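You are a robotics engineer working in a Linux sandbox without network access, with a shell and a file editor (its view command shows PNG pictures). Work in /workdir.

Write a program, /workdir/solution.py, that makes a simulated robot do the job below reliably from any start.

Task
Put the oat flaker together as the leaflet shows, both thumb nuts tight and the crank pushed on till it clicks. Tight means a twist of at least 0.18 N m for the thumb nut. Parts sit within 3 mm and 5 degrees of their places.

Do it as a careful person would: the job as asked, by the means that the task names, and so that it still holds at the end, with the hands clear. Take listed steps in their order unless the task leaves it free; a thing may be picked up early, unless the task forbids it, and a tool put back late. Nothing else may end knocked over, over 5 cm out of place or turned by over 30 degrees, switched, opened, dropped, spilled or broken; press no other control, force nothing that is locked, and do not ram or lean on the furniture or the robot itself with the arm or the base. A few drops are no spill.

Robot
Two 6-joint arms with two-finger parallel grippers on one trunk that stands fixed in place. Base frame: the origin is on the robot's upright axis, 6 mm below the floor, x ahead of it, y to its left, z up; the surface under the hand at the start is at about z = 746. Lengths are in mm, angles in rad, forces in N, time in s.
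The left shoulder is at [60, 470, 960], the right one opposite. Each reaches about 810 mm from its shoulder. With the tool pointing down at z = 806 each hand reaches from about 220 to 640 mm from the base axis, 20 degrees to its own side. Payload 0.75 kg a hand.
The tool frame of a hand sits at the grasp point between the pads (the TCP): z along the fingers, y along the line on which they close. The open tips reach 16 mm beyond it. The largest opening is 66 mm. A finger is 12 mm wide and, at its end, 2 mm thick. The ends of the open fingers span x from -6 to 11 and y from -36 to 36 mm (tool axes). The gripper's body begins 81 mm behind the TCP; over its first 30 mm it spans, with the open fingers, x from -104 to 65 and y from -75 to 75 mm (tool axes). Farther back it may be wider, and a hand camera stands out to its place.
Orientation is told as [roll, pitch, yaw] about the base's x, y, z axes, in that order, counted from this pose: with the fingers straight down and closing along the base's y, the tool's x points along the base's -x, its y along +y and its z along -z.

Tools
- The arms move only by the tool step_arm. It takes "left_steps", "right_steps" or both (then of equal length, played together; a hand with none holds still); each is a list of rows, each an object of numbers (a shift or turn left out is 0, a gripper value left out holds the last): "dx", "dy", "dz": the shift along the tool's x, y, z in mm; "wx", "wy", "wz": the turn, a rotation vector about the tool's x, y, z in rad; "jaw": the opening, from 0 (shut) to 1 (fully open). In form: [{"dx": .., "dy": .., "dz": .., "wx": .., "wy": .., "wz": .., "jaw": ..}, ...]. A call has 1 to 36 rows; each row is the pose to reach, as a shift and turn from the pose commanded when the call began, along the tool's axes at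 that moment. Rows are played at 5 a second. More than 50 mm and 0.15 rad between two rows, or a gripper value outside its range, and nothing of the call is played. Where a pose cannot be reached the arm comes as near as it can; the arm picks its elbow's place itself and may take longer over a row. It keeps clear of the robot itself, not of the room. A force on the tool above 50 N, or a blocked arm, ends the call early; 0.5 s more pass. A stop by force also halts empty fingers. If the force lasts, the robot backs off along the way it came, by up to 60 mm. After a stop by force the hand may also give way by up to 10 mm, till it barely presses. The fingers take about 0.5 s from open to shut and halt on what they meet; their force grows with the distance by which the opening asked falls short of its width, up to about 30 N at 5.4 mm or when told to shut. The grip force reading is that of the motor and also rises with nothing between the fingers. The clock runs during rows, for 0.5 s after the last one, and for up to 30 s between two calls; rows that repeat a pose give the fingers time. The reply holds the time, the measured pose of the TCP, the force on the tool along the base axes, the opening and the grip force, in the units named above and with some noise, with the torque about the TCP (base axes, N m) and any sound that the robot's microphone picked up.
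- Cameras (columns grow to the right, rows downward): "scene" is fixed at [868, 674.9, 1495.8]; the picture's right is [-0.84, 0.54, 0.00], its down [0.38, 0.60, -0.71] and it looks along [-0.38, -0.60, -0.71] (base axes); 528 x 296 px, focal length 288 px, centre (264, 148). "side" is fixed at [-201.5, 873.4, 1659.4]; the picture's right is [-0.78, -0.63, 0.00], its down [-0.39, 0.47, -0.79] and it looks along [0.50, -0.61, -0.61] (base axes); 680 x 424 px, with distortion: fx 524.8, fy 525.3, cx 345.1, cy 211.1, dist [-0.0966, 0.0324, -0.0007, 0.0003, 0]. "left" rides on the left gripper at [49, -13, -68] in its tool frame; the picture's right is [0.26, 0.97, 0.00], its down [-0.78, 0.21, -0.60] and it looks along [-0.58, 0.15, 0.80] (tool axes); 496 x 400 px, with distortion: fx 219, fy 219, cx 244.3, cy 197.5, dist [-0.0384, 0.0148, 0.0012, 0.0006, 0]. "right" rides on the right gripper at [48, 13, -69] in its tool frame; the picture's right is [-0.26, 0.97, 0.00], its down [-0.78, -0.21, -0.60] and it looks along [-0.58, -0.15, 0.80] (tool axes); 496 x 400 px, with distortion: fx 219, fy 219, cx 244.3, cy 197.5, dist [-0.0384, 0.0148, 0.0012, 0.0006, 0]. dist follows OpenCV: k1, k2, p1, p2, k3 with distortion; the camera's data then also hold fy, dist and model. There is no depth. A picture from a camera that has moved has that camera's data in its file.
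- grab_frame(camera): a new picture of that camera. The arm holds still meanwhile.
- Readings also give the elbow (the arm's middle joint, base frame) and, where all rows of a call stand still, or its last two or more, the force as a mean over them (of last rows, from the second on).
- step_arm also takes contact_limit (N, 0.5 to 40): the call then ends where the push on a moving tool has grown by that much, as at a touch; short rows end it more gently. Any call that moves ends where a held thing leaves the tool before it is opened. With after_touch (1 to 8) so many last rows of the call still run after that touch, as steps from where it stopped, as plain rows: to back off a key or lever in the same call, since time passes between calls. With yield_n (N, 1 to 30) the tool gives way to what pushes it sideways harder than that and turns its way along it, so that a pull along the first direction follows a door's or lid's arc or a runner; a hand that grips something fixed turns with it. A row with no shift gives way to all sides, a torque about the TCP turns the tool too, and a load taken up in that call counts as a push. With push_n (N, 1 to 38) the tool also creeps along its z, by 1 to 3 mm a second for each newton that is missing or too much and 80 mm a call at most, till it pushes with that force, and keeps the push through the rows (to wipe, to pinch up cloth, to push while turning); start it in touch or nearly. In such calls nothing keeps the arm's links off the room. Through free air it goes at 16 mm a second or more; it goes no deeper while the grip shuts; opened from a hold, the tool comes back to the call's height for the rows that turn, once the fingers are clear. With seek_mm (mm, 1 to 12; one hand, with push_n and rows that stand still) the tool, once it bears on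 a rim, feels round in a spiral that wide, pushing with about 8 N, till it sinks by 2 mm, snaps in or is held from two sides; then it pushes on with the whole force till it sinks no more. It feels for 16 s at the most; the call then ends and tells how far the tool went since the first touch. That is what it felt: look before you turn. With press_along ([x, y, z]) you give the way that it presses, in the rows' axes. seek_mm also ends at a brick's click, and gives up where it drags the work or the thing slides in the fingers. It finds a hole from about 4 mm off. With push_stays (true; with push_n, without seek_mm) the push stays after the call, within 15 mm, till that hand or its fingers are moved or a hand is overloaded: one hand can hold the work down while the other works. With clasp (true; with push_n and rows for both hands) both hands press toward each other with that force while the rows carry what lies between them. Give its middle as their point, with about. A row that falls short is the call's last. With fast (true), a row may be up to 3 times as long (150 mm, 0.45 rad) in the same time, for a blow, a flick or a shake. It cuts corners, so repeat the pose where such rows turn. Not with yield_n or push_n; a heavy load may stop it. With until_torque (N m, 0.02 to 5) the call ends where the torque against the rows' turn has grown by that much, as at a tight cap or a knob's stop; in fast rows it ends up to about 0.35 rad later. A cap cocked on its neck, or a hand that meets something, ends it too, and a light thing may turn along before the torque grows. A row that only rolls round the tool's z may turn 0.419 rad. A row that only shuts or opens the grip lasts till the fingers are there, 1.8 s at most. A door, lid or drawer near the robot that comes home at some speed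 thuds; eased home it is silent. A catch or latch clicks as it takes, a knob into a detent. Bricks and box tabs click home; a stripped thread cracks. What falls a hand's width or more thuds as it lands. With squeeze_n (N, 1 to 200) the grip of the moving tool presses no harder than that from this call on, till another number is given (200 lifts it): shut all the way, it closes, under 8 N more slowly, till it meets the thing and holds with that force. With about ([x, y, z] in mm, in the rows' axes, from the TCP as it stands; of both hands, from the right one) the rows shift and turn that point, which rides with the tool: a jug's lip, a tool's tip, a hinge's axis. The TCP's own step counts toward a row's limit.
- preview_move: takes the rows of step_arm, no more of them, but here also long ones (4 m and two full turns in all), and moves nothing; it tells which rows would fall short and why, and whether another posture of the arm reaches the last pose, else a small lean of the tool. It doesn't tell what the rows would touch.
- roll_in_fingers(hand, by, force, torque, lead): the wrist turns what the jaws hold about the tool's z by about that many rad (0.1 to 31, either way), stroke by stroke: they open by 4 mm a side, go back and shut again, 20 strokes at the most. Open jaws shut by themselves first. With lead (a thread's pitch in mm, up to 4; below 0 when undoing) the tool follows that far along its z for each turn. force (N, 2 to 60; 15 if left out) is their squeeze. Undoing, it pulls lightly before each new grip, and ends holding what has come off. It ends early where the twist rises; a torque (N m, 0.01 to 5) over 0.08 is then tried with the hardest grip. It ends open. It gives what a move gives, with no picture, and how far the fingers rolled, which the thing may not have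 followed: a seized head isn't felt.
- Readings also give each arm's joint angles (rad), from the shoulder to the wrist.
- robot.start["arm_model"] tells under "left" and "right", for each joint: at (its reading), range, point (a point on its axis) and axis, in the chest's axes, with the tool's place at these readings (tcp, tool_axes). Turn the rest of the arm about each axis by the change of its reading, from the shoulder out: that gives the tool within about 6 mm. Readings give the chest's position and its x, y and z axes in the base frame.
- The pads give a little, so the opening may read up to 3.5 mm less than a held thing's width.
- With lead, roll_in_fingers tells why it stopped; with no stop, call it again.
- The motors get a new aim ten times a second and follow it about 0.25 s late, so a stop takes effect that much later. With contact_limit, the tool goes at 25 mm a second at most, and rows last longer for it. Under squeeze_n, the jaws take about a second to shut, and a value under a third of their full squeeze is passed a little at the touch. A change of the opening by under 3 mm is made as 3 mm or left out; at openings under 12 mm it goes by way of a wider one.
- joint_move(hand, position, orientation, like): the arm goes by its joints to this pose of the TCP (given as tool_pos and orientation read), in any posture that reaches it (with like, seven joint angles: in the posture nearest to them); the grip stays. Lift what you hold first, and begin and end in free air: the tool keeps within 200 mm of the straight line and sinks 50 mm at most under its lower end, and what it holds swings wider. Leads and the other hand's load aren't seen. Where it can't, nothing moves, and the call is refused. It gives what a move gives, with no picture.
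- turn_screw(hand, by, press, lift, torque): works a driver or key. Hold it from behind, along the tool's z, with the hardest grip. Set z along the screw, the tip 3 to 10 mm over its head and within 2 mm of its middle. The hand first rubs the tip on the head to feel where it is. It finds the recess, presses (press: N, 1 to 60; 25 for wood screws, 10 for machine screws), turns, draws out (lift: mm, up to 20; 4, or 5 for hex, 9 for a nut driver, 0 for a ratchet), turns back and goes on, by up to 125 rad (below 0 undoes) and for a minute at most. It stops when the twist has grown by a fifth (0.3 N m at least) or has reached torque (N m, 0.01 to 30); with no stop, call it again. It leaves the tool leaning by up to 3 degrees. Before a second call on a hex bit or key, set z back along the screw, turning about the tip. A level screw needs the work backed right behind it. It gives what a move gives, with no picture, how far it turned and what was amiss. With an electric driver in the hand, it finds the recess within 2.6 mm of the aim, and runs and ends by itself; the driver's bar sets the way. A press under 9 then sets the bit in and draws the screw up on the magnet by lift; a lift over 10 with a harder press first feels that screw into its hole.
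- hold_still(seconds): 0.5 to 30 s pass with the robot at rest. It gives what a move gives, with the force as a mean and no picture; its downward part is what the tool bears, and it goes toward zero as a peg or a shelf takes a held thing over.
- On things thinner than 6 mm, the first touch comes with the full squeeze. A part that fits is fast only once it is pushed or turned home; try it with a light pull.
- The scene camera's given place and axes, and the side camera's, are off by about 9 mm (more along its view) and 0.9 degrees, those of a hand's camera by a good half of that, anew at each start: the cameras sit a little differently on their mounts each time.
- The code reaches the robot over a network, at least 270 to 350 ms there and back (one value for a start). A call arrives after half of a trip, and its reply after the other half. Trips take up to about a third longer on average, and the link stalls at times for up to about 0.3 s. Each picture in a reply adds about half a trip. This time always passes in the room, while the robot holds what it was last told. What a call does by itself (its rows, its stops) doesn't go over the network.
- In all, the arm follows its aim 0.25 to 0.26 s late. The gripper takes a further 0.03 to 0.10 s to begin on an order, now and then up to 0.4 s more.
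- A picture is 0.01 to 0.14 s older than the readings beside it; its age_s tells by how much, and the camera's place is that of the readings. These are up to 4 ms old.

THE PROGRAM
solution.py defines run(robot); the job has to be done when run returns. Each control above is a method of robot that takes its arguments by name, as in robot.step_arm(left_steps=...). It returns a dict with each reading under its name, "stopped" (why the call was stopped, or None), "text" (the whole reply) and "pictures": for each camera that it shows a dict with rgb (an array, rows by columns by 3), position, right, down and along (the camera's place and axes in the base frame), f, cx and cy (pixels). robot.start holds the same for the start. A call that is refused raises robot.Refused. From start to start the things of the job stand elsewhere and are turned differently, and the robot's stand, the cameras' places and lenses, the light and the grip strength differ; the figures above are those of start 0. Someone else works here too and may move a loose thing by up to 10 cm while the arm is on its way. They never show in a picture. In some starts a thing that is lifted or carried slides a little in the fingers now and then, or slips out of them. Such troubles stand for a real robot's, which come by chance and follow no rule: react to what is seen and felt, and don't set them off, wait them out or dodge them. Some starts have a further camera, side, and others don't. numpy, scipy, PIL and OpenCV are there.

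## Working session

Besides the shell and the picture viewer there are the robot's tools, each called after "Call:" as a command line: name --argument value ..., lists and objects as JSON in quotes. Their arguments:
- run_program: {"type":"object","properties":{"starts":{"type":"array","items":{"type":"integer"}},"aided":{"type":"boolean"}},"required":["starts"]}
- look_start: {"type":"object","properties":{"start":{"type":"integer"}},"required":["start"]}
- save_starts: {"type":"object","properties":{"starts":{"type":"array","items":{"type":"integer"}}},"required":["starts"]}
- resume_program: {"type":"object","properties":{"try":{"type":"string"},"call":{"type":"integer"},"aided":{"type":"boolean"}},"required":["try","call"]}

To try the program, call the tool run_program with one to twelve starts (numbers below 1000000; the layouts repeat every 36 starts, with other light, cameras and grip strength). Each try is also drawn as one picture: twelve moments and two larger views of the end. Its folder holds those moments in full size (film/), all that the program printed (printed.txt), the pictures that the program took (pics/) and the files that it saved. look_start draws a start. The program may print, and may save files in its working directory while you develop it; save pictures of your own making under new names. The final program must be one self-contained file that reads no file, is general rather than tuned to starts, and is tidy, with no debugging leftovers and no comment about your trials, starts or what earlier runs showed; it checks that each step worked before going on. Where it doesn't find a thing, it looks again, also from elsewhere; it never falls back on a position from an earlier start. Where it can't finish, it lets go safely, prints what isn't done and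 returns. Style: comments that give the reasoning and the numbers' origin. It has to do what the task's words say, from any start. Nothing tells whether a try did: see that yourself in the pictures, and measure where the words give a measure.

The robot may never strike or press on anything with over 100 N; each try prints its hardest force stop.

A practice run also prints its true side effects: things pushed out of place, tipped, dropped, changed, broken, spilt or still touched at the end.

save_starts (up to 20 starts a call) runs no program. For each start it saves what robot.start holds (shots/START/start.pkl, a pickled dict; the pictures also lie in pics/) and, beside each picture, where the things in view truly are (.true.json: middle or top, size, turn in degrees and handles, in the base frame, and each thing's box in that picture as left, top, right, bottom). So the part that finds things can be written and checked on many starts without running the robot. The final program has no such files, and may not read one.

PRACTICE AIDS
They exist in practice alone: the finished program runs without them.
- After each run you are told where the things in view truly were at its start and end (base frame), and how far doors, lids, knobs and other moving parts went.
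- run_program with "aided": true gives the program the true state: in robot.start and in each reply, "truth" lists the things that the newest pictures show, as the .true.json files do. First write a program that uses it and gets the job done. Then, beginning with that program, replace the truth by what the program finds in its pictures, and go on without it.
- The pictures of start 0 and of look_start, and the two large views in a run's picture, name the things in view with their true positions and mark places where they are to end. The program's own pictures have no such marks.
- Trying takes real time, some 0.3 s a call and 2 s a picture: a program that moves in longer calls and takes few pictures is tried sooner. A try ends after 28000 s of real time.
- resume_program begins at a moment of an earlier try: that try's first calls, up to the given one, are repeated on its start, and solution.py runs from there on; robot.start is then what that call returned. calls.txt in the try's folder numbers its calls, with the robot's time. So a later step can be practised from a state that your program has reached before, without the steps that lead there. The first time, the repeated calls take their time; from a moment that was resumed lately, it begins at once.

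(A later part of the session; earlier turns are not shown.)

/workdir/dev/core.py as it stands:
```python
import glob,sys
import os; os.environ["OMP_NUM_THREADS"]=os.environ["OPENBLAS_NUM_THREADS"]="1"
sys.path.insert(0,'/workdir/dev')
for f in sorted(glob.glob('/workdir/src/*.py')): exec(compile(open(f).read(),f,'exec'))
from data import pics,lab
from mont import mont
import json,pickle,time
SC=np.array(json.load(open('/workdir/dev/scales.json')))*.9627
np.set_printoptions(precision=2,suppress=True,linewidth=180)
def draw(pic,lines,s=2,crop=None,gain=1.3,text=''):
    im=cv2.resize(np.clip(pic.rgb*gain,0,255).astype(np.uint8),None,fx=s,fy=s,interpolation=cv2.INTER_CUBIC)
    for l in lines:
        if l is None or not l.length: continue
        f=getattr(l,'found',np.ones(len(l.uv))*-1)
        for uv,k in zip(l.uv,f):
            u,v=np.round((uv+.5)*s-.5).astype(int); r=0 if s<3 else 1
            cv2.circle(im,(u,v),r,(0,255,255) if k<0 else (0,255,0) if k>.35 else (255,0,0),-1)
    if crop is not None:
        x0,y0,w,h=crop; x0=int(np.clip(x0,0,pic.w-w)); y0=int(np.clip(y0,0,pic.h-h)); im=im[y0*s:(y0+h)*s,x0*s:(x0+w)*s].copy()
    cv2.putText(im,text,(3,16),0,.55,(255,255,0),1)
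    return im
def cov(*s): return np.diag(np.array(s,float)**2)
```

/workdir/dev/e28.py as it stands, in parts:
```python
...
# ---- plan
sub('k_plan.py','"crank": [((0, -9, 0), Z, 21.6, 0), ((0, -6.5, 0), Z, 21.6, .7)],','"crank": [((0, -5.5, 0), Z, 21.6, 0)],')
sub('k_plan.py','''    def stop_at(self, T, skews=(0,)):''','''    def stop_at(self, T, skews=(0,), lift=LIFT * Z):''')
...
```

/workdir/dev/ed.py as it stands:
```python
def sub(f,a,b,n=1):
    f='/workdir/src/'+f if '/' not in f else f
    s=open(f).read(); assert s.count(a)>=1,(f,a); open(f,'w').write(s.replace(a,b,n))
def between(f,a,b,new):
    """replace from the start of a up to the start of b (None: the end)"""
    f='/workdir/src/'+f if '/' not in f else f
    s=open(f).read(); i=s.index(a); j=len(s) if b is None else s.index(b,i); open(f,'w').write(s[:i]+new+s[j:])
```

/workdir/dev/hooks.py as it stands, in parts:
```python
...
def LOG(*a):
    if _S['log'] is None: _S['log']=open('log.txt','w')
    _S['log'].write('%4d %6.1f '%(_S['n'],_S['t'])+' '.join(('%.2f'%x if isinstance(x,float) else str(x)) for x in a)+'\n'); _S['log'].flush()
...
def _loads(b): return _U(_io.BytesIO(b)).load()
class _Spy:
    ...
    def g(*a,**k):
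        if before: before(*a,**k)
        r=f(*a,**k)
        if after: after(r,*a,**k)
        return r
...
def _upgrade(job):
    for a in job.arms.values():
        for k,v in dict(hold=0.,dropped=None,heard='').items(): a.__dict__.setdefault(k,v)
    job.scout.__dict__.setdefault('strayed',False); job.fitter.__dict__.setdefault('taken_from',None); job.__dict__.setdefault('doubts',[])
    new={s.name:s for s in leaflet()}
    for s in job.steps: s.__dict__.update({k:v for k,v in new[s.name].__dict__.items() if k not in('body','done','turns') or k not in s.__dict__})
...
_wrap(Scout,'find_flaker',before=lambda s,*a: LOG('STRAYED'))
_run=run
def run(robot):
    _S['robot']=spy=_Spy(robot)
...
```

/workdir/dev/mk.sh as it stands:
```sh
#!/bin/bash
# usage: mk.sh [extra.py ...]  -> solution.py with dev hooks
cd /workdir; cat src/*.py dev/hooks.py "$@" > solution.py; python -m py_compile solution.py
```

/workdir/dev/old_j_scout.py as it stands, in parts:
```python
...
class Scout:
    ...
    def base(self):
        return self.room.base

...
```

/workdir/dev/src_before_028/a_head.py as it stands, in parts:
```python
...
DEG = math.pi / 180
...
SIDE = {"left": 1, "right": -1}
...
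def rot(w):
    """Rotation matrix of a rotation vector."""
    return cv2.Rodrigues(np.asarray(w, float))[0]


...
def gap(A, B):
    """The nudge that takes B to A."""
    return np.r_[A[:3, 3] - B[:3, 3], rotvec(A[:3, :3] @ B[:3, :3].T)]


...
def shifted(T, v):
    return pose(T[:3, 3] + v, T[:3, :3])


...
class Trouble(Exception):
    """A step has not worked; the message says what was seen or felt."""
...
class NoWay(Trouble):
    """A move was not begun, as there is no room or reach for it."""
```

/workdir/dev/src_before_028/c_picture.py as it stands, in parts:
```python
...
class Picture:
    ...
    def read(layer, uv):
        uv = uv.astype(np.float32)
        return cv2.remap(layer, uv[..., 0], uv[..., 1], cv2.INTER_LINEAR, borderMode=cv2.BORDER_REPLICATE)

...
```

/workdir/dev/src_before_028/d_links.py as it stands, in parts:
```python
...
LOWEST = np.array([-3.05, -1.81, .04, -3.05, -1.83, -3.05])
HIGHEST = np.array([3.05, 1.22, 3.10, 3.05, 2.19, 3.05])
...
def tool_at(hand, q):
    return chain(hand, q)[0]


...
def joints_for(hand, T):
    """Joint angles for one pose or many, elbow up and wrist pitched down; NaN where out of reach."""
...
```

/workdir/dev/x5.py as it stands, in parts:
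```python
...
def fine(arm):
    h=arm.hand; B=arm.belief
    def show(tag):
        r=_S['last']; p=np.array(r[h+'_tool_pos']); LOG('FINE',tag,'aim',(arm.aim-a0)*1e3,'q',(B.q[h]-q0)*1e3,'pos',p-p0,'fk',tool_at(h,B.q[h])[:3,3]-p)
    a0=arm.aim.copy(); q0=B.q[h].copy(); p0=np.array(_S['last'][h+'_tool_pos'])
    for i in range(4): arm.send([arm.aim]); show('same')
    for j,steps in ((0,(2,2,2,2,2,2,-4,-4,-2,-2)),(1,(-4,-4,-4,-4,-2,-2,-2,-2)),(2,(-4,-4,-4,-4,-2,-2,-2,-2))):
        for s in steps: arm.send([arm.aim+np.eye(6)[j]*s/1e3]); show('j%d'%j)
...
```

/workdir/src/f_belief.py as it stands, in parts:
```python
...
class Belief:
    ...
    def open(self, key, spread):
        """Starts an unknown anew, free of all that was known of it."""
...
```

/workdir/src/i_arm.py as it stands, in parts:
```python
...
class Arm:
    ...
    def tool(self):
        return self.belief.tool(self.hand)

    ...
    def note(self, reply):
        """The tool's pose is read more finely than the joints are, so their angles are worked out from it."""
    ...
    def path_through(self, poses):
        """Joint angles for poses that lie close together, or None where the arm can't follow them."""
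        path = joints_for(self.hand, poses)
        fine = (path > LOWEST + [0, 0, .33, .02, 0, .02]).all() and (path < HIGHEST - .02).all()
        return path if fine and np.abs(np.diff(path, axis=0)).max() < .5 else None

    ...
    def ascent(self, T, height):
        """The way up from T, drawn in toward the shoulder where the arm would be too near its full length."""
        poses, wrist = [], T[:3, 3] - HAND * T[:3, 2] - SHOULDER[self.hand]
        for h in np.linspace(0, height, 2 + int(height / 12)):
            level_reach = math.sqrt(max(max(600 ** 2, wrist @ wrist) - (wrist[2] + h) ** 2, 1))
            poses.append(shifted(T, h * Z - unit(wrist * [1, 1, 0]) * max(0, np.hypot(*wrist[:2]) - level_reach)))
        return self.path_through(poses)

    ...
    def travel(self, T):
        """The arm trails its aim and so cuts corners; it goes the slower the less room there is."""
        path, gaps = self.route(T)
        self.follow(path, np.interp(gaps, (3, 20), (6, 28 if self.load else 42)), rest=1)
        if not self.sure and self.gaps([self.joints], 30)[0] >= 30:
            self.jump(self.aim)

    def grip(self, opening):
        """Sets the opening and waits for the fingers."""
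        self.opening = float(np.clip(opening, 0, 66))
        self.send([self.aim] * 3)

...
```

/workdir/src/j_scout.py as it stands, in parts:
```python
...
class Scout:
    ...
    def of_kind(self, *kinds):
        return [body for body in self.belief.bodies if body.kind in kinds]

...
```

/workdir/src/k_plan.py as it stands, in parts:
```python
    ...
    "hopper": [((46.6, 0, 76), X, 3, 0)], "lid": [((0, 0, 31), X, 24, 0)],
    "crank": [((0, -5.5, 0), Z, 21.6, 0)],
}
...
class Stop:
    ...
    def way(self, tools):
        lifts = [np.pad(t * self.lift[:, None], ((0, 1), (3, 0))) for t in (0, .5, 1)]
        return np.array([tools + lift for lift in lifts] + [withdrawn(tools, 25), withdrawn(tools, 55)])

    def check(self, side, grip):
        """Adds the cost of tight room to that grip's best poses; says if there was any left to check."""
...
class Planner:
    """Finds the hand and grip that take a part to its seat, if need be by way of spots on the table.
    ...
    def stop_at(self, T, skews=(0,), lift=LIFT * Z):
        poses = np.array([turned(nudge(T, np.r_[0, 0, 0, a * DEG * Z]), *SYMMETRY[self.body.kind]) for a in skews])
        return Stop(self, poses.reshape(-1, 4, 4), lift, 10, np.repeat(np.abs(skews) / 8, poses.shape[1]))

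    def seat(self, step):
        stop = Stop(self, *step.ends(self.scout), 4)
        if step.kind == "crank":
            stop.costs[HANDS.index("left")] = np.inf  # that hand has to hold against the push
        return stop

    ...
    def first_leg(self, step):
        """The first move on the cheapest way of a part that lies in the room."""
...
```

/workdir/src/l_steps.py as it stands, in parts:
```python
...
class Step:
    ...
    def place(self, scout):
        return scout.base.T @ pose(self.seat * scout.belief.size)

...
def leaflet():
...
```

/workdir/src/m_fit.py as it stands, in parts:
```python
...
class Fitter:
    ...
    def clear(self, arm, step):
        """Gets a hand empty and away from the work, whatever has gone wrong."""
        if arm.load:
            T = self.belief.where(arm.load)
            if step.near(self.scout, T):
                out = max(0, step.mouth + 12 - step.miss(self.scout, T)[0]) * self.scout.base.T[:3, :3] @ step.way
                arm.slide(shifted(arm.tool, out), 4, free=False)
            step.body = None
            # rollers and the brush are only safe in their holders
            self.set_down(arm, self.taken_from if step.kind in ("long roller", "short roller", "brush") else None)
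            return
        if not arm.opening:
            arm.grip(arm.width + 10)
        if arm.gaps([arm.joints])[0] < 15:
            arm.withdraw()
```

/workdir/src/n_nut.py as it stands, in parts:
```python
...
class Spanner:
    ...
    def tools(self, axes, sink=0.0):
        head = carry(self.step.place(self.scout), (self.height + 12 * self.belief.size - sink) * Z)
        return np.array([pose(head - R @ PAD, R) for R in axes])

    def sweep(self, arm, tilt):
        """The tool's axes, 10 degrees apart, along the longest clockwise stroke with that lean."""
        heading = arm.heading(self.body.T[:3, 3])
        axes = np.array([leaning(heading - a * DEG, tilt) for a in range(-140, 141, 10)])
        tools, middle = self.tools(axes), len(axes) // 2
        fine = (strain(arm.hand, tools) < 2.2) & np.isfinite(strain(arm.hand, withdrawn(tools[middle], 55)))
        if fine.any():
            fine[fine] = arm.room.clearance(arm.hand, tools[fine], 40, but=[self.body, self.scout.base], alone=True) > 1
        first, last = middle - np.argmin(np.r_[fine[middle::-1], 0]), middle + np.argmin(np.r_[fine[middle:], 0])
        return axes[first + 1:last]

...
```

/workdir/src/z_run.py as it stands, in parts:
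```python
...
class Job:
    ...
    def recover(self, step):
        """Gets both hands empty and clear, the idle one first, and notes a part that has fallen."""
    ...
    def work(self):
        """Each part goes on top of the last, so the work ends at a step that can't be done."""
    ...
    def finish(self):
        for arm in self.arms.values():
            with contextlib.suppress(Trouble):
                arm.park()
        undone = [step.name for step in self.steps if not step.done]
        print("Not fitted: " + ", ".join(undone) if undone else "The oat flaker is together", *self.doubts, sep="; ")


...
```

```bash
cd /workdir && grep -h "TROUBLE" /tmp/dry4313/log.txt /tmp/dry4314/log.txt | uniq -c | cut -c1-150; grep -h "TAKE\|BRACE\|PULL\|TWIST" /tmp/dry4313/log.txt | head -24; cat dev/bases.txt | head -40 | tr '\n' ';'
```

```text
      1  160  480.4 TROUBLE the right arm finds no clear way
      1  160  483.6 TROUBLE the left arm finds no clear way
      9  470 1496.8 TROUBLE no grip takes a crank to its place
      1  109  323.9 TROUBLE the left arm finds no clear way
      1  127  377.7 TROUBLE the left arm finds no clear way
      1  145  431.5 TROUBLE the left arm finds no clear way
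      1  163  485.3 TROUBLE the left arm finds no clear way
      1  181  539.1 TROUBLE the left arm finds no clear way
      1  199  592.9 TROUBLE the left arm finds no clear way
      1  217  646.7 TROUBLE the left arm finds no clear way
      1  235  700.5 TROUBLE the left arm finds no clear way
   0    0.0 TAKE cup left cost 0.9 tilt 30 w 53.8 spot None
  15   49.9 TAKE side left cost 0.6 tilt 22 w 17.6 spot None
  38  112.8 TAKE side left cost 3.5 tilt 0 w 17.6 spot [340. 108. 740.]
  48  140.2 TAKE side right cost 0.5 tilt 30 w 17.6 spot None
  72  206.4 TAKE block left cost 0.1 tilt 16 w 17.6 spot None
  90  266.4 TAKE block left cost 3.3 tilt 1 w 17.6 spot [343.  58. 740.]
 100  298.8 TAKE block right cost 0.5 tilt 23 w 17.6 spot None
 119  360.5 TAKE short roller right cost 0.3 tilt 7 w 33.3 spot None
 134  403.6 TAKE long roller right cost 0.5 tilt 1 w 33.3 spot None
 148  446.8 TAKE clamp left cost 0.6 tilt 15 w 17.6 spot None
 167  501.9 TAKE clamp left cost 0.9 tilt 30 w 17.6 spot None
 183  553.7 TAKE clamp right cost 1.2 tilt 22 w 17.6 spot None
 200  609.4 TAKE plate left cost 0.9 tilt 22 w 52.7 spot None
 216  659.8 TAKE nut left cost 0.1 tilt 8 w 24.5 spot None
 312 1016.4 TWIST False 8.11 left 7.50 17
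 312 1016.4 TAKE nut left cost 0.6 tilt 32 w 24.5 spot None
 418 1399.2 TWIST False 8.11 right 30.00 15
 418 1399.2 TAKE hopper right cost 0.4 tilt 29 w 2.9 spot None
 434 1448.4 TAKE lid right cost 0.6 tilt 37 w 23.5 spot None
 448 1489.4 TAKE crank right cost 0.3 tilt 23 w 21.1 spot None
 459 1522.7 BRACE [ -8.98 -13.38   0.98] [ 0.06 -0.99 -0.09]
 468 1547.6 PULL True 6.04
 471 1554.1 TAKE brush left cost 0.2 tilt 23 w 14.7 spot None
   0 1600.1 TAKE cup left cost 0.9 tilt 36 w 53.3 spot None
0 28172 565 8 [144. 201.] 6 dL 684 dR 696 z 746.0;1 29768 524 14 [150. 205.] 8 dL 651 dR 671 z 733.0;2 22932 432 -133 [197. 141.] -9 dL 708 dR 502 z 739.0;3 28256 499 -112 [147. 199.] 1 dL 729 dR 567 z 730.0;4 29976 484 -147 [210. 150.] -7 dL 749 dR 533 z 734.0;5 30800 483 -40 [206. 155.] -3 dL 662 dR 603 z 743.0;6 25672 556 -113 [193. 139.] -3 dL 765 dR 612 z 747.0;7 31112 480 14 [156. 207.] 4 dL 620 dR 641 z 737.0;8 30600 531 25 [147. 217.] 10 dL 648 dR 683 z 745.0;9 29632 501 -15 [152. 204.] 6 dL 655 dR 634 z 744.0;10 27012 484 6 [144. 192.] 14 dL 629 dR 637 z 733.0;11 28000 484 36 [144. 205.] 9 dL 606 dR 660 z 749.0;12 30136 495 50 [152. 216.] 9 dL 605 dR 678 z 748.0;13 29860 457 -43 [206. 150.] -3 dL 649 dR 583 z 731.0;14 26024 399 -117 [198. 144.] -2 dL 678 dR 489 z 730.0;15 28580 478 -73 [237. 145.] -3 dL 685 dR 576 z 748.0;16 28296 514 -67 [202. 144.] 0 dL 703 dR 607 z 748.0;17 31708 483 41 [155. 217.] 10 dL 603 dR 664 z 733.0;18 32864 493 -18 [222. 155.] -1 dL 652 dR 626 z 748.0;19 28520 497 -17 [151. 196.] 15 dL 654 dR 630 z 735.0;20 28060 480 61 [151. 205.] 12 dL 586 dR 677 z 737.0;21 26756 568 13 [145. 196.] 7 dL 684 dR 701 z 733.0;22 31360 448 -182 [217. 151.] -13 dL 759 dR 483 z 737.0;23 26448 471 -64 [141. 191.] 4 dL 673 dR 578 z 731.0;24 30084 448 -150 [212. 153.]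 -4 dL 731 dR 503 z 731.0;25 20440 558 -99 [138. 198.] 2 dL 756 dR 621 z 749.0;26 30876 496 -83 [203. 156.] -4 dL 705 dR 583 z 731.0;27 33164 453 -145 [232. 155.] -8 dL 730 dR 510 z 735.0;28 29288 479 10 [150. 211.] 2 dL 622 dR 637 z 737.0;29 32856 433 -124 [256. 153.] -6 dL 701 dR 508 z 733.0;30 29204 531 15 [152. 201.] 7 dL 655 dR 676 z 736.0;31 31128 484 -148 [207. 154.] -10 dL 749 dR 532 z 737.0;32 28484 432 -190 [206. 146.] -11 dL 758 dR 465 z 745.0;33 23988 457 0 [137. 189.] 12 dL 615 dR 616 z 742.0;34 27020 487 8 [144. 196.] 5 dL 629 dR 641 z 735.0;35 28836 486 -43 [148. 198.] 0 dL 667 dR 603 z 735.0;
```

```bash
cd /workdir && grep -B12 -m1 "TROUBLE" /tmp/dry4313/log.txt | cut -c1-170; grep -A14 -m1 "TROUBLE" /tmp/dry4313/log.txt | cut -c1-170 | tail -13;  grep -B9 -m1 "TROUBLE the left" /tmp/dry4314/log.txt | cut -c1-170
```

```text
 158  475.8   move left v6 to [483.   72.1 927.5] err [-0. -0.  0.] [-0.  0. -0.] w 16.6 F [0, 0, 0]
 159  478.3   move left v2 to [483.   72.1 919.5] err [-0. -0.  0.] [-0.  0. -0.] w 16.6 F [0, 0, 0]
 160  480.4   move left v2 to [483.   72.1 914.5] err [-0. -0.  0.] [-0.  0. -0.] w 16.6 F [0, 0, 0]
 160  480.4 ENTRY left clamp 0 depth 5.0/5.0/10.0 of 10.0
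 160  480.4    NOROUTE 2 30.0 hand-base (all 20.0) at [362.  35. 937.]
 160  480.4    NOROUTE 80 30.0 hand-base (all -0.8) at [395.  -9. 953.]
 160  480.4    NOROUTE 81 30.0 hand-base (all -7.5) at [385.   4. 978.]
 160  480.4    NOROUTE 87 30.0 hand-base (all -4.6) at [ 389.   -4. 1072.]
 160  480.4    NOROUTE 90 30.0 hand-base (all -11.5) at [ 388.   -4. 1109.]
 160  480.4    NOROUTE 96 30.0 hand-base (all -0.9) at [ 393.  -12. 1158.]
 160  480.4    NOROUTE 105 30.0 hand-base (all 3.2) at [ 362.   35. 1126.]
 160  480.4    NOROUTE q [ 1.33  0.65  1.47 -1.47  1.03  2.02] [ 0.32 -0.21  1.77  0.    1.58  0.32]
 160  480.4 TROUBLE the right arm finds no clear way
 162  488.0   move right v42 to [ 340.2 -376.  1070. ] err [ 0.2  0.  -0. ] [ 0. -0. -0.] w 66.0 F [0, 0, 0]
 163  492.5   move left v28 to [349.7 -41.6 796.2] err [-0.1 -0.   0. ] [-0.  0. -0.] w 16.6 F [0, 0, 0]
 163  492.5   load [ 5.71  0.   20.44] doubt [2.   0.87 2.   1.97 3.74 2.48]
 164  495.2   move left v6 to [349.7 -41.6 766.1] err [-0.1 -0.1  0. ] [-0.  0. -0.] w 16.6 F [0, 0, 0]
 165  497.1   move left v3 to [349.7 -41.5 759. ] err [-0.2  0.1 -0.1] [0. 0. 0.] w 16.6 F [0, 0, 0]
 166  498.6   grip left 22.6 -> 22.6
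 167  501.9   move left v6 to [346.1 -35.3 813.5] err [ 0.  0. -0.] [ 0. -0.  0.] w 22.6 F [0, 0, 0]
 167  501.9 CP attempt left clamp
 167  501.9 TAKE clamp left cost 0.9 tilt 30 w 17.6 spot None
 168  507.0   move left v42 to [445.2 264.8 815. ] err [-0.   0.1  0. ] [0. 0. 0.] w 24.6 F [0, 0, 0]
 169  509.7   move left v6 to [436.7 263.8 783.1] err [-0. -0.  0.] [0. 0. 0.] w 24.6 F [0, 0, 0]
 170  512.0   move left v6 to [431.1 263.2 761.8] err [-0. -0.  0.] [0. 0. 0.] w 24.6 F [0, 0, 0]
 171  513.5   grip left 0.0 -> 16.6
 109  323.9 ENTRY left block 0 depth 5.0/5.0/10.0 of 10.0
 109  323.9    NOROUTE 2 29.8 hand-deck (all 20.0) at [384.   2. 889.]
 109  323.9    NOROUTE 84 30.0 hand-base (all 2.2) at [444.  72. 950.]
 109  323.9    NOROUTE 89 30.0 hand-base (all -5.0) at [438.  61. 961.]
 109  323.9    NOROUTE 90 30.0 hand-base (all -13.6) at [ 384.    2. 1013.]
 109  323.9    NOROUTE 91 30.0 hand-base (all -13.6) at [ 384.    2. 1005.]
 109  323.9    NOROUTE 98 30.0 hand-base (all -13.6) at [ 384.    2. 1007.]
 109  323.9    NOROUTE 107 30.0 hand-base (all -13.6) at [ 384.    2. 1007.]
 109  323.9    NOROUTE q [-1.17  0.67  1.89  2.39  1.04 -2.76] [-0.32 -0.21  1.77  0.    1.58 -0.32]
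 109  323.9 TROUBLE the left arm finds no clear way
```

```bash
cd /workdir/dev && cat > e29.py <<'E'
from ed import *
between('i_arm.py','    def route(','    def travel(','''    def arches(self, T):
        """Ways up, across and down to T, the lower first; then the same after a step back from the other arm."""
        # things may have been moved since they were seen, so an empty hand crosses above them all
        far = self.room.frame is not None and not self.load and np.linalg.norm(gap(T, self.tool)[:2]) > 80
        least = self.room.table + 175 if far else -np.inf
        for aside in (0 * X, SIDE[self.hand] * 90 * Y - 20 * X, -70 * self.tool[:3, 2], SIDE[self.hand] * 60 * Y - 70 * X):
            start = shifted(self.tool, aside)
            higher = max(start[2, 3], T[2, 3])
            back = self.path_through([shifted(self.tool, t * aside) for t in np.linspace(0, 1, 1 + 6 * aside.any())])
            for lift, top in [(0, least), (30, least)] + [(30, max(higher + h, least)) for h in (0, 40, 90, 150, 220)]:
                up, down = (self.ascent(E, max(lift, top - E[2, 3])) for E in (start, T))
                if back is not None and up is not None and down is not None:
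                    count = 2 + int(np.abs((up[-1] - down[-1]) * [650, 600, 500, 200, 220, 120]).sum() / 25)
                    yield np.r_[back[1:], up[1:], np.linspace(up[-1], down[-1], count)[1:-1], down[::-1]]

    def route(self, T):
        """The first way to T that keeps 20 mm clear, or else the clearest; and its gaps."""
        ends, ways = self.gaps([self.joints, joints_for(self.hand, T)]), []
        for path in self.arches(T):
            # near its ends the way need be no clearer than the ends are
            places, gaps = np.array([tool_at(self.hand, q)[:3, 3] for q in path]), self.gaps(path)
            away = np.linalg.norm(places[:, None] - [self.tool[:3, 3], T[:3, 3]], axis=2)
            spare = (gaps - np.minimum((ends - 1 + .15 * away).min(1), 20)).min()
            if spare >= 0:
                return path, gaps
            if (gaps > np.minimum((np.minimum(ends, 3) - 1.5 + .02 * away).min(1), 6)).all():
                ways.append((spare, path, gaps))
            if len(ways) == 7:
                break
        if not ways:
            raise NoWay(f"the {self.hand} arm finds no clear way")
        return max(ways, key=lambda way: way[0])[1:]

''')
E
python e29.py; cat > t27.py <<'E'
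from sh import *
import sys,pickle
for n in sys.argv[1:]:
    job=core._loads(open('/workdir/dev/prep_011_start%s.pkl'%n,'rb').read()); S=job.scout; B=job.belief; k=B.size; job.room.unseen=0
    steps=leaflet()
    for s in steps[:14]:
        for b in S.loose:
            if b.kind==s.kind: b.T=s.place(S); b.fitted=True; break
    if not S.of_kind('crank'): continue
    body=S.of_kind('crank')[0]; P=Planner(S,body); a=P.stop_at(body.T); g=P.seat(steps[14])
    print(n,'base',S.base.T[:3,3].round(),'crank',body.T[:3,3].round(),'axis',body.T[:3,1].round(2),'x',body.T[:3,0].round(2))
    for i,G in enumerate(P.grips):
        pre=(a.costs[1,i].min(),g.costs[1,i].min())
        if np.isfinite(pre).any() and G[0,2]<0 and G[1,2]>-.1:
            while a.check(1,i): pass
            while g.check(1,i): pass
            print('   lean %3.0f'%(math.asin(G[1,2])/DEG),'in ' if G[1,0]>0 else 'out',np.round(pre,1),np.round([a.costs[1,i].min(),g.costs[1,i].min()],1),np.round(g.tools[i,g.costs[1,i].argmin(),:3,2],2))
    l=Planner(S,body).first_leg(steps[14]); print('  leg',l and (round(l.cost,1),l.spot is not None))
E
cd /workdir; dev/mk.sh && cd dev && head -12 sh.py | cut -c1-200 && python t27.py 2 7
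```

```text
"""sh.py RUN n,n,.. [scale cols crop]: pictures with the belief (as it was when taken, or of the end with END=1) drawn in"""
import sys,os
sys.path.insert(0,'/workdir/dev')
import core; from core import *
import io
NS=vars(core)
class U(pickle.Unpickler):
    def persistent_load(s,p): return NS[p[1]] if p[0]=='c' else SHAPES[p[1]] if p[0]=='s' else None
def loads(b): return U(io.BytesIO(b)).load()
def rdir(run): return run if '/' in run else '/workdir/runs/'+run
def shot(run,n):
    d=pickle.load(open('%s/shots/%03d.pkl'%(rdir(run),n),'rb')); return Picture(d['raw']),d['hand'],loads(d['job'])Traceback (most recent call last):
  File "/workdir/dev/t27.py", line 4, in <module>
    job=core._loads(open('/workdir/dev/prep_011_start%s.pkl'%n,'rb').read()); S=job.scout; B=job.belief; k=B.size; job.room.unseen=0
        ^^^^^^^^^^^
AttributeError: module 'core' has no attribute '_loads'
```

```bash
cd /workdir/dev && sed -i 's/core._loads/loads/' t27.py && python t27.py 2 7
```

```text
2 base [ 438. -135.  762.] crank [ 230. -510.  754.] axis [0.2  0.98 0.01] x [-0.01 -0.    1.  ]
   lean  23 out [0.2 0.1] [inf 0.1] [ 0.06  0.38 -0.92]
   lean  15 out [0.2 0.1] [inf 1.3] [ 0.29  0.22 -0.93]
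   lean  15 in  [0.2 0.1] [inf 0.9] [ 0.72  0.15 -0.68]
   lean   8 out [0.5 0. ] [inf inf] [-0.96  0.29  0.  ]
   lean   8 in  [0.5 0. ] [inf 1.4] [ 0.71  0.02 -0.7 ]
   lean   0 out [0.7 0. ] [inf inf] [-0.99  0.16  0.  ]
   lean   0 in  [0.7 0. ] [inf 2.8] [ 0.95 -0.15 -0.26]
  leg None
7 base [486.  17. 763.] crank [ 359. -391.  756.] axis [-0.14  0.99  0.  ] x [0.02 0.   1.  ]
   lean  23 out [0.2 0.1] [0.2 0.1] [-0.02  0.38 -0.92]
   lean  15 out [0.1 0.1] [0.1 1.2] [ 0.23  0.27 -0.93]
   lean  15 in  [0.1 0.1] [inf 0.3] [ 0.47  0.29 -0.84]
   lean   8 out [0.  0.1] [ 0. inf] [-1.    0.07 -0.  ]
   lean   8 in  [0.  0.1] [inf 0.9] [ 0.49  0.16 -0.86]
   lean   0 out [0.  0.1] [ 0. inf] [-1.   -0.06 -0.  ]
   lean   0 in  [0.  0.1] [0.  2.8] [ 0.96  0.06 -0.26]
  leg (np.float64(0.3), False)
```

```bash
cd /workdir/dev && python - <<'E'
from ed import *
sub('k_plan.py','"crank": [((0, -5.5, 0), Z, 21.6, 0)],','"crank": [((0, -5.5, 0), rot(a * DEG * Y) @ Z, 21.6, abs(a) / 25) for a in (0, 15, -15, 30, -30)],')
E
cd /workdir; dev/mk.sh && cd dev && python t27.py 2 1 3 4 5 8 9 10 14 | grep -v lean;  (python dry.py 011_start1 011_start4 011_start5 011_start8 011_start9 & python dry.py 011_start2 011_start3 011_start10 011_start14; wait)
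```

```text
2 base [ 438. -135.  762.] crank [ 230. -510.  754.] axis [0.2  0.98 0.01] x [-0.01 -0.    1.  ]
  leg (np.float64(4.7), False)
1 base [523.  26. 754.] crank [ 426. -401.  748.] axis [-0.14  0.99 -0.  ] x [0. 0. 1.]
  leg (np.float64(0.3), False)
3 base [ 498. -111.  752.] crank [ 352. -474.  746.] axis [0.06 1.   0.03] x [ 0.   -0.03  1.  ]
  leg (np.float64(0.3), False)
4 base [ 486. -141.  755.] crank [ 282. -459.  747.] axis [0.22 0.97 0.07] x [-0.01 -0.07  1.  ]
  leg (np.float64(0.4), False)
5 base [485. -40. 770.] crank [ 318. -380.  763.] axis [-0.02  1.    0.01] x [ 0.01 -0.01  1.  ]
  leg (np.float64(0.3), False)
8 base [535.  27. 767.] crank [ 442. -371.  760.] axis [-0.2   0.98  0.01] x [ 0.01 -0.    1.  ]
  leg (np.float64(0.3), False)
9 base [498. -13. 769.] crank [ 396. -423.  761.] axis [-0.13  0.99 -0.01] x [0.01 0.01 1.  ]
  leg (np.float64(0.3), False)
10 base [483.   7. 759.] crank [ 415. -328.  756.] axis [-0.26  0.96  0.12] x [ 0.   -0.12  0.99]
  leg (np.float64(0.4), False)
14 base [ 398. -123.  755.] crank [ 257. -491.  748.] axis [0.01 1.   0.01] x [ 0.01 -0.01  1.  ]
  leg (np.float64(4.6), False)Traceback (most recent call last):
  File "/workdir/dev/dry.py", line 40, in <module>
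    try: job.work(); res='ok'
         ~~~~~~~~^^
  File "/workdir/solution.py", line 2462, in work
    self.attempt(step)
    ~~~~~~~~~~~~^^^^^^
  File "/workdir/solution.py", line 2520, in g
    r=f(*a,**k)
  File "/workdir/solution.py", line 2520, in g
    r=f(*a,**k)
  File "/workdir/solution.py", line 2432, in attempt
    arm = self.fetch(step)
  File "/workdir/solution.py", line 2409, in fetch
    arm = fitter.take(leg)
  File "/workdir/solution.py", line 2520, in g
    r=f(*a,**k)
  File "/workdir/solution.py", line 2520, in g
    r=f(*a,**k)
  File "/workdir/solution.py", line 2072, in take
    arm.travel(withdrawn(leg.tool, 55))
    ~~~~~~~~~~^^^^^^^^^^^^^^^^^^^^^^^^^
  File "/workdir/solution.py", line 1382, in travel
    path, gaps = self.route(T)
                 ~~~~~~~~~~^^^
  File "/workdir/solution.py", line 2582, in _route2
    try: return _route(arm,T)
                ~~~~~~^^^^^^^
  File "/workdir/solution.py", line 1365, in route
    for path in self.arches(T):
                ~~~~~~~~~~~^^^
  File "/workdir/solution.py", line 1355, in arches
    back = self.path_through([shifted(self.tool, t * aside) for t in np.linspace(0, 1, 1 + 6 * aside.any())])
  File "/workdir/solution.py", line 1307, in path_through
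    return path if fine and np.abs(np.diff(path, axis=0)).max() < .5 else None
                            ~~~~~~~~~~~~~~~~~~~~~~~~~~~~~~~~~^^
    return umr_maximum(a, axis, None, out, keepdims, initial, where)
ValueError: zero-size array to reduction operation maximum which has no identity
Traceback (most recent call last):
  File "/workdir/dev/dry.py", line 40, in <module>
    try: job.work(); res='ok'
         ~~~~~~~~^^
  File "/workdir/solution.py", line 2462, in work
    self.attempt(step)
    ~~~~~~~~~~~~^^^^^^
  File "/workdir/solution.py", line 2520, in g
    r=f(*a,**k)
  File "/workdir/solution.py", line 2520, in g
    r=f(*a,**k)
  File "/workdir/solution.py", line 2432, in attempt
    arm = self.fetch(step)
  File "/workdir/solution.py", line 2409, in fetch
    arm = fitter.take(leg)
  File "/workdir/solution.py", line 2520, in g
    r=f(*a,**k)
  File "/workdir/solution.py", line 2520, in g
    r=f(*a,**k)
  File "/workdir/solution.py", line 2072, in take
    arm.travel(withdrawn(leg.tool, 55))
    ~~~~~~~~~~^^^^^^^^^^^^^^^^^^^^^^^^^
  File "/workdir/solution.py", line 1382, in travel
    path, gaps = self.route(T)
                 ~~~~~~~~~~^^^
  File "/workdir/solution.py", line 2582, in _route2
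    try: return _route(arm,T)
                ~~~~~~^^^^^^^
  File "/workdir/solution.py", line 1365, in route
    for path in self.arches(T):
                ~~~~~~~~~~~^^^
  File "/workdir/solution.py", line 1355, in arches
    back = self.path_through([shifted(self.tool, t * aside) for t in np.linspace(0, 1, 1 + 6 * aside.any())])
  File "/workdir/solution.py", line 1307, in path_through
    return path if fine and np.abs(np.diff(path, axis=0)).max() < .5 else None
                            ~~~~~~~~~~~~~~~~~~~~~~~~~~~~~~~~~^^
ValueError: zero-size array to reduction operation maximum which has no identity
```

```bash
cd /workdir/dev && python - <<'E'
from ed import *
sub('i_arm.py','np.abs(np.diff(path, axis=0)).max() < .5','np.abs(np.diff(path, axis=0)).max(initial=0) < .5')
sub('i_arm.py','fine = (path > LOWEST + [0, 0, .33, .02, 0, .02]).all() and (path < HIGHEST - .02).all()','fine = (path[1:] > LOWEST + [0, 0, .33, .02, 0, .02]).all() and (path[1:] < HIGHEST - .02).all()')
sub('/workdir/dev/hooks.py',"_run=run\n","""def _guard(cls,name):
    f=getattr(cls,name)
    def g(*a,**k):
        try: return f(*a,**k)
        except Trouble: raise
        except Exception as e: LOG('BUG Error',_tb.format_exc()[-900:]); raise Trouble('bug')
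    setattr(cls,name,g)
_guard(Job,'attempt'); _guard(Fitter,'clear')
_run=run
""")
E
cd /workdir; dev/mk.sh && cd dev &&  (python dry.py 011_start1 011_start4 011_start5 011_start8 011_start9 2>&1 | tail -5 & python dry.py 011_start2 011_start3 011_start10 011_start14 2>&1 | tail -4; wait); grep -h "TROUBLE\|Error" $(ls -td /tmp/dry*/log.txt | head -2) | cut -c12-150 | uniq -c
```

```text
011_start1 ok calls 355 sim 1124 cpu 21 not done [] /tmp/dry4440
011_start4 ok calls 540 sim 1754 cpu 36 not done [] /tmp/dry4440
011_start5 ok calls 240 sim 712 cpu 22 not done ['left nut', 'right nut', 'hopper', 'lid', 'crank', 'brush'] /tmp/dry4440
011_start8 ok calls 353 sim 1114 cpu 25 not done ['right nut', 'hopper', 'lid', 'crank', 'brush'] /tmp/dry4440
011_start9 ok calls 462 sim 1494 cpu 27 not done [] /tmp/dry4440
011_start2 ok calls 510 sim 1624 cpu 35 not done [] /tmp/dry4442
011_start3 ok calls 542 sim 1736 cpu 38 not done [] /tmp/dry4442
011_start10 ok calls 478 sim 1573 cpu 31 not done [] /tmp/dry4442
011_start14 ok calls 473 sim 1525 cpu 36 not done [] /tmp/dry4442
      9  TROUBLE the left arm can't swing round the left nut
      9  TROUBLE the right arm can't swing round the right nut
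```

```bash
cd /workdir/dev && python - <<'E'
from ed import *
sub('n_nut.py','''        if fine.any():
''','''        # where the wrist is nearly straight, or a joint at the end of its range, the arm would have to flip over
        fine &= np.abs(np.gradient(joints_for(arm.hand, tools), axis=0)).max(1) < .4
        if fine.any():
''')
E
cd /workdir; dev/mk.sh && cd dev &&  (python dry.py 011_start5 2>&1 | tail -5 & python dry.py  011_start8 2>&1 | tail -4; wait); grep -h "TROUBLE\|Error\|TWIST\|BRACE" $(ls -td /tmp/dry*/log.txt | head -4) | cut -c12-150 | uniq -c
```

```text
011_start5 ok calls 477 sim 1554 cpu 28 not done [] /tmp/dry4470
011_start8 ok calls 508 sim 1639 cpu 30 not done [] /tmp/dry4472
      1  TWIST False 8.11 left 22.50 13
      1  TWIST False 8.11 right 37.50 9
      1  BRACE [ -8.21 -14.36   1.54] [ 0.17 -0.95 -0.26]
      1  TWIST False 8.11 left 30.00 11
      1  TWIST False 8.17 right 7.50 23
      1  BRACE [-12.22 -14.94   1.24] [-0.04 -0.97 -0.26]
      2  TWIST False 8.11 right 0.00 29
      1  BRACE [-16.24 -14.4    1.52] [-0.15 -0.95 -0.26]
      1  TWIST False 8.11 right 22.50 15
      1  TWIST False 8.11 right 0.00 29
      1  BRACE [-13.97 -15.04   1.57] [ 0.   -0.97 -0.26]
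      1  TWIST False 8.17 left 7.50 19
      1  TWIST False 8.11 right 30.00 15
      1  BRACE [ -6.04 -11.05   1.9 ] [ 0.22 -0.94 -0.26]
      2  TWIST False 8.11 right 0.00 29
      1  BRACE [-11.53 -11.02   1.91] [-0.03 -0.97 -0.26]
      1  TWIST False 8.11 left 15.00 15
      1  BRACE [ -7.92 -13.89   1.49] [ 0.16 -0.95 -0.26]
      1  TWIST False 8.17 right 7.50 19
      1  TWIST False 8.11 right 0.00 29
      1  BRACE [-17.59 -16.54   1.63] [ 0.12 -0.96 -0.26]
      9  TROUBLE the left arm can't swing round the left nut
      1  TWIST False 8.11 left 30.00 15
      9  TROUBLE the right arm can't swing round the right nut
      1  TWIST False 8.11 left 30.00 15
      1  TWIST False 8.11 right 22.50 15
      1  BRACE [ -9.41 -13.63   1.48] [ 0.09 -0.96 -0.26]
```

```bash
cd /workdir && cat > dev/x6.py <<'E'
RESUME='/workdir/runs/018_start7/cp/0501.pkl'
def resumed(job):
    arm=job.arms['right']; scout=job.scout; step=job.steps[11]
    step.body=min(scout.of_kind('nut'),key=lambda b:b.T[1,3]); step.turns=5.9
    for b in scout.of_kind('nut'): b.fitted=True
    arm.opening=0; job.recover(step); job.work(); job.finish()
E
dev/mk.sh dev/x6.py && echo built
```

```text
built
```

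Call:
resume_program --try "018_start7" --call 501 --aided true

```text
start 7: the program ran to its end; ended at 1427 s after 0 calls; force stops 0; side effects: fl nut1 is still touched; picture: runs/028_start7/film.png
truly, at the start (base frame, mm): flaker side middle [509.0, 395.0, 799.0], turned -87.0 degrees; bearing block middle [525.0, 268.0, 752.0], turned -87.0 degrees; bearing clamp middle [417.0, 263.0, 750.0], turned -87.0 degrees; flaker side middle [512.0, 336.0, 799.0], turned -87.0 degrees; bearing block middle [528.0, 204.0, 752.0], turned -87.0 degrees; bearing clamp middle [411.0, 190.0, 750.0], turned -121.0 degrees; flake cup middle [410.0, 372.0, 768.0], turned 16.0 degrees; top plate middle [313.0, 238.0, 749.0], turned -87.0 degrees; flaker brush middle [395.0, 313.0, 799.0], turned -87.0 degrees; short roller middle [342.0, -286.0, 764.0], turned -173.0 degrees; long roller middle [416.0, -288.0, 764.0], turned -173.0 degrees; hopper middle [538.0, -195.0, 785.0], turned 76.0 degrees; hopper lid middle [518.0, -370.0, 761.0], turned -178.0 degrees; thumb nut middle [503.0, 477.0, 746.0], turned -177.0 degrees; thumb nut middle [288.0, 387.0, 751.0], turned 179.0 degrees; crank middle [389.0, -418.0, 753.0], turned 7.0 degrees
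truly, at the end (base frame, mm): flaker side middle [477.0, 71.0, 812.0], turned 93.0 degrees; bearing block middle [477.0, 71.0, 848.0], turned -87.0 degrees; bearing clamp middle [483.0, -39.0, 866.0], turned 93.0 degrees; flaker side middle [483.0, -39.0, 812.0], turned -87.0 degrees; bearing block middle [483.0, -39.0, 848.0], turned 93.0 degrees; bearing clamp middle [477.0, 70.0, 866.0], turned -86.0 degrees; flake cup middle [479.0, 16.0, 781.0], turned 66.0 degrees; top plate middle [481.0, 15.0, 881.0], turned 93.0 degrees; flaker brush middle [395.0, 313.0, 799.0], turned -87.0 degrees; short roller middle [497.0, 17.0, 853.0], turned 3.0 degrees; long roller middle [463.0, 2.0, 853.0], turned 3.0 degrees; hopper middle [537.0, -195.0, 785.0], turned 76.0 degrees; hopper lid middle [518.0, -370.0, 761.0], turned -178.0 degrees; thumb nut middle [477.0, 71.0, 896.0], turned 60.0 degrees; thumb nut middle [484.0, -39.0, 896.0], turned -9.0 degrees; crank middle [389.0, -418.0, 753.0], turned 7.0 degrees
Traceback (most recent call last):
  File "solution.py", line 2576, in run
    cp=_pk.load(open(RESUME,'rb')); _S['n']=cp['n']; _S['job']=job=_loads(cp['job']); _S['last']=robot.start; _upgrade(job); resumed(job)
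                                                                                                                             ~~~~~~~^^^^^
  File "solution.py", line 2606, in resumed
    arm=job.arms['right']; scout=job.scout; step=job.steps[11]
                                                 ~~~~~~~~~^^^^
IndexError: list index out of range
```

```bash
cd /workdir && sed -i 's/step=job.steps\[11\]/job.steps=leaflet()[11:]; step=job.steps[0]/' dev/x6.py && dev/mk.sh dev/x6.py && echo built
```

```text
built
```

Call:
resume_program --try "018_start7" --call 501 --aided true

```text
start 7: the program ran to its end; ended at 1463 s after 23 calls; force stops 11, the hardest at 50 N; side effects: fl nut1 is still touched; picture: runs/029_start7/film.png
truly, at the start (base frame, mm): flaker side middle [509.0, 395.0, 799.0], turned -87.0 degrees; bearing block middle [525.0, 268.0, 752.0], turned -87.0 degrees; bearing clamp middle [417.0, 263.0, 750.0], turned -87.0 degrees; flaker side middle [512.0, 336.0, 799.0], turned -87.0 degrees; bearing block middle [528.0, 204.0, 752.0], turned -87.0 degrees; bearing clamp middle [411.0, 190.0, 750.0], turned -121.0 degrees; flake cup middle [410.0, 372.0, 768.0], turned 16.0 degrees; top plate middle [313.0, 238.0, 749.0], turned -87.0 degrees; flaker brush middle [395.0, 313.0, 799.0], turned -87.0 degrees; short roller middle [342.0, -286.0, 764.0], turned -173.0 degrees; long roller middle [416.0, -288.0, 764.0], turned -173.0 degrees; hopper middle [538.0, -195.0, 785.0], turned 76.0 degrees; hopper lid middle [518.0, -370.0, 761.0], turned -178.0 degrees; thumb nut middle [503.0, 477.0, 746.0], turned -177.0 degrees; thumb nut middle [288.0, 387.0, 751.0], turned 179.0 degrees; crank middle [389.0, -418.0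, 753.0], turned 7.0 degrees
truly, at the end (base frame, mm): flaker side middle [400.0, -155.0, 812.0], turned 72.0 degrees; bearing block middle [400.0, -155.0, 848.0], turned -109.0 degrees; bearing clamp middle [364.0, -259.0, 866.0], turned 72.0 degrees; flaker side middle [365.0, -259.0, 812.0], turned -108.0 degrees; bearing clamp middle [400.0, -156.0, 866.0], turned -108.0 degrees; flake cup middle [382.0, -206.0, 781.0], turned 44.0 degrees; top plate middle [382.0, -208.0, 881.0], turned 72.0 degrees; flaker brush middle [395.0, 313.0, 799.0], turned -87.0 degrees; short roller middle [398.0, -214.0, 853.0], turned -19.0 degrees; long roller middle [361.0, -215.0, 853.0], turned -19.0 degrees; hopper middle [553.0, -329.0, 785.0], turned 78.0 degrees; hopper lid middle [539.0, -504.0, 761.0], turned -176.0 degrees; thumb nut middle [400.0, -155.0, 896.0], turned 38.0 degrees; thumb nut middle [365.0, -260.0, 896.0], turned -31.0 degrees; crank middle [410.0, -555.0, 753.0], turned 9.0 degrees; flaker base middle [382.0, -207.0, 819.0], turned -108.0 degrees
Not fitted: right nut, hopper, lid, crank, brush
```

```bash
cd /workdir && head -30 runs/029_start7/log.txt | cut -c1-220; sed -n '498,510p' runs/029_start7/calls.txt | cut -c1-260; tail -32 runs/018_start7/log.txt | grep -v BODY | cut -c1-200 | head -20
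```

```text
 502 1428.6   grip right 10.0 -> 24.4
 503 1432.0 TEXT step_arm stopped in row 12 (right hand): the force on the tool passed its limit at 50 N (the readings are from after the stop); the commanded pose is now the measured one
 504 1435.3 TEXT step_arm stopped in row 12 (right hand): the arm was blocked; the commanded pose is now the measured one
 505 1438.6   move right v6 to [448.8 -53.8 921.8] err [ -4.3  -1.1 -45.1] [-2.9  3.2 -0.3] w 24.0 F [15.6, 20.5, -30.7]
 505 1438.6 CHECKPOINT attempt right nut cpu 0
 506 1438.6 PIC 0 right
 506 1438.6   TRUTH thumb nut [463.0, 51.0, 898.0] yaw 44.00 tilt 3 [888.0, 908.0]
 506 1438.6   TRUTH thumb nut [439.0, -56.0, 905.0] yaw -25.00 tilt 3 [895.0, 915.0]
 506 1438.6   match base share 0.11 len 748 seen 0.32 sur 2.1 [ 6.09 -1.46 -2.03] [-0.27  0.08 -1.39]
 506 1438.6   match side share 0.05 len 295 seen 0.38 sur 1.0 [ 0.29 -0.94 -0.99] [-0.13 -0.02 -0.02]
 506 1438.6   match side share 0.05 len 172 seen 0.30 sur 0.9 [-0.26  0.95  0.45] [ 0.06 -0.03  0.05]
 506 1438.6   match nut share 0.18 len 155 seen 0.84 sur 1.3 [0.85 1.96 0.49] [-0.98  1.64 -0.04]
 506 1438.6 VERIFY right nut False up 0.0 aside 0.0 angle 0.0
 506 1438.6   match nut share 0.23 len 192 seen 1.00 sur 1.8 [ 1.4  -3.02  1.28] [ 1.   -2.14  0.24]
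 506 1438.6 VERIFY right nut False up 0.2 aside 2.0 angle 1.6
 507 1441.2 TEXT step_arm stopped in row 4 (right hand): the force on the tool passed its limit at 50 N (the readings are from after the stop); the commanded pose is now the measured one
 507 1441.2 TROUBLE the right arm stopped: stopped in row 4 (right hand): the force on the tool passed its limit at 50 N (the readings are from after the stop); the commanded pose is now the measured one
 507 1441.2 CHECKPOINT attempt right nut cpu 0
 508 1441.2 PIC 1 right
 508 1441.2   TRUTH thumb nut [459.0, 27.0, 896.0] yaw 45.00 tilt 0 [888.0, 905.0]
 508 1441.2   TRUTH thumb nut [439.0, -81.0, 896.0] yaw -23.00 tilt 0 [888.0, 905.0]
 508 1441.2   match base share 0.07 len 891 seen 0.36 sur 1.2 [ 1.12 -0.32  0.55] [ 0.02 -0.1  -0.18]
 508 1441.2   match base share 0.11 len 840 seen 0.35 sur 1.6 [ 3.62 -5.5   1.18] [ 0.05 -0.18 -1.89]
 508 1441.2   match side share 0.10 len 287 seen 0.43 sur 2.0 [ 1.52 -1.69  0.31] [-0.08 -0.05 -0.19]
 508 1441.2 VERIFY right nut None up 0.0 aside 0.0 angle 0.0
 508 1441.2 VERIFY right nut None up 0.2 aside 2.0 angle 1.6
 509 1443.9 TEXT step_arm stopped in row 5 (right hand): the force on the tool passed its limit at 50 N (the readings are from after the stop); the commanded pose is now the measured one
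 509 1443.9 TROUBLE the right arm stopped: stopped in row 5 (right hand): the force on the tool passed its limit at 50 N (the readings are from after the stop); the commanded pose is now the measured one
 509 1443.9 CHECKPOINT attempt right nut cpu 1
 510 1443.9 PIC 2 right
498 1419.3 s step_arm
499 1421.8 s step_arm
500 1424.0 s step_arm
501 1426.7 s step_arm
502 1428.6 s step_arm
503 1432.0 s step_arm
504 1435.3 s step_arm
505 1438.6 s step_arm
506 1439.0 s grab_frame
507 1441.2 s step_arm
508 1441.6 s grab_frame
509 1443.9 s step_arm
510 1444.3 s grab_frame
    reply = arm.follow(path, 20, free=bool(opening), rest=1, wait=wait)
  File "solution.py", line 2171, in g
    r=f(*a,**k)
  File "solution.py", line 1269, in follow
    reply = self.send([self.aim] * wait + aims + aims[-1:] * rest, **options)
  File "solution.py", line 1253, in send
    raise Stopped(f"the {self.hand} arm stopped: {reply['stopped'] or 'out of reach'}")
<run_path>.Stopped: the right arm stopped: stopped in row 6 (right hand): the held thing left the tool; the commanded pose is now the measured one

 501 1426.4 size 0.98
 501 1426.4 left zero [ 16.59  -6.45   1.68 -39.61 -28.    39.85] give [ 0.    0.24 -0.91 -0.12  1.03  0.  ] seat [ -0.68  -2.07  -1.06 -10.87   6.23  -2.53] learnt [-2. -3.  2.  4. -1.  1.  1. -0. -1
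 501 1426.4 right zero [  3.01  -8.08   0.27  -6.74 -39.47  28.95] give [ 0.    0.26  0.38  2.76 -2.04  0.  ] seat [  5.21   0.34  -3.89  -6.5  -12.25   4.19] learnt [-2. -1.  2.  4. -2.  2. -1. -0.  
 501 1426.4 CHECKPOINT end cpu 6
```

View /workdir/runs/029_start7/film.png

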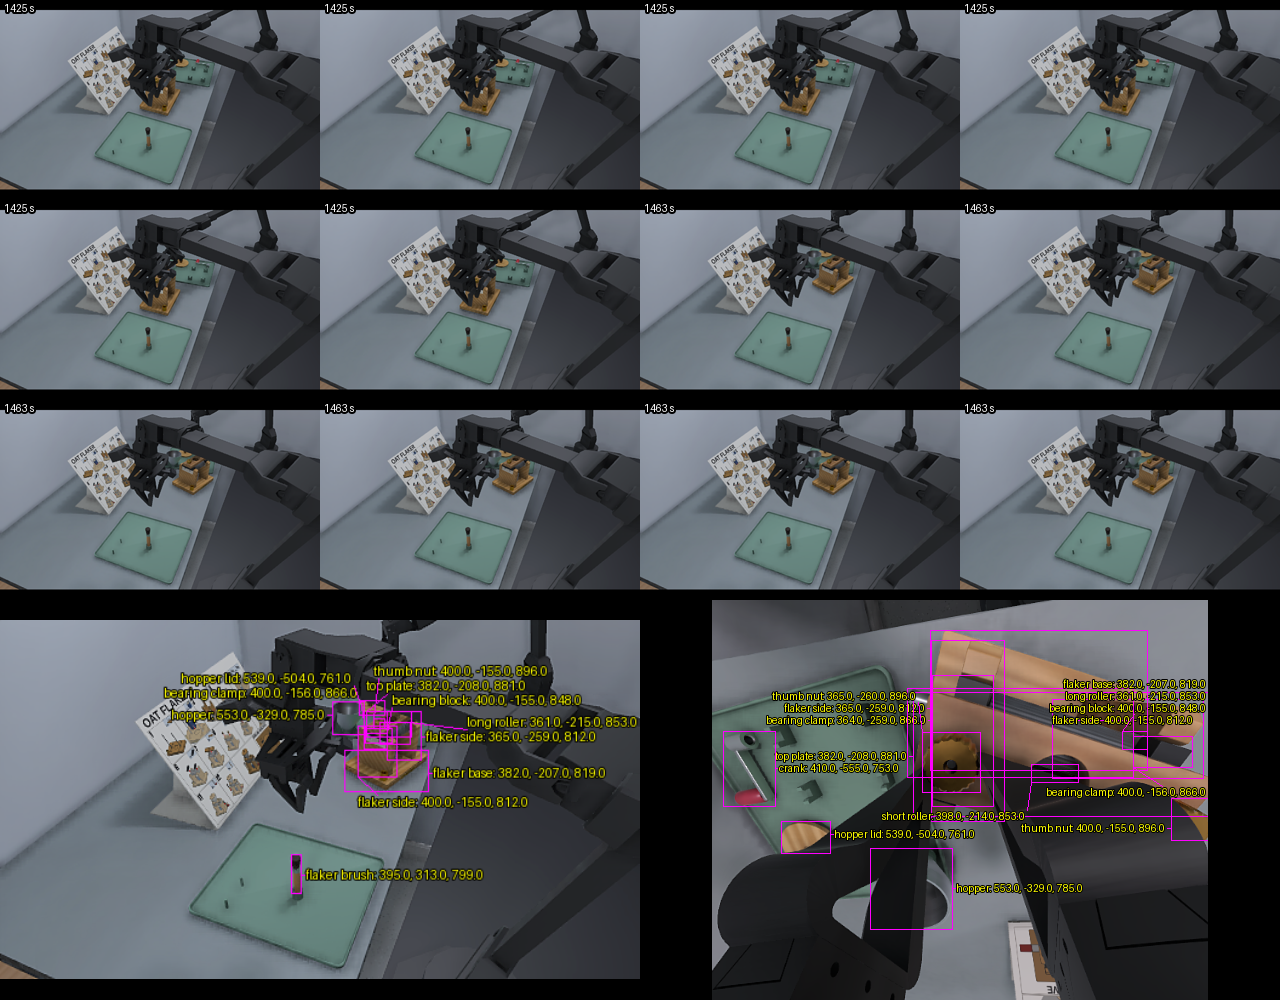

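```bash
cd /workdir/dev && python - <<'E'
from ed import *
sub('m_fit.py','''        if not arm.opening:
            arm.grip(arm.width + 10)
''','''        if arm.opening < max(arm.width - 2, 1):
            arm.grip(arm.width + 10)
''')
sub('/workdir/dev/hooks.py',"_upgrade(job); resumed(job)","_upgrade(job); job.arms['left'].note(robot.start); resumed(job)")
E
cd /workdir; dev/mk.sh dev/x6.py && echo built
```

```text
built
```

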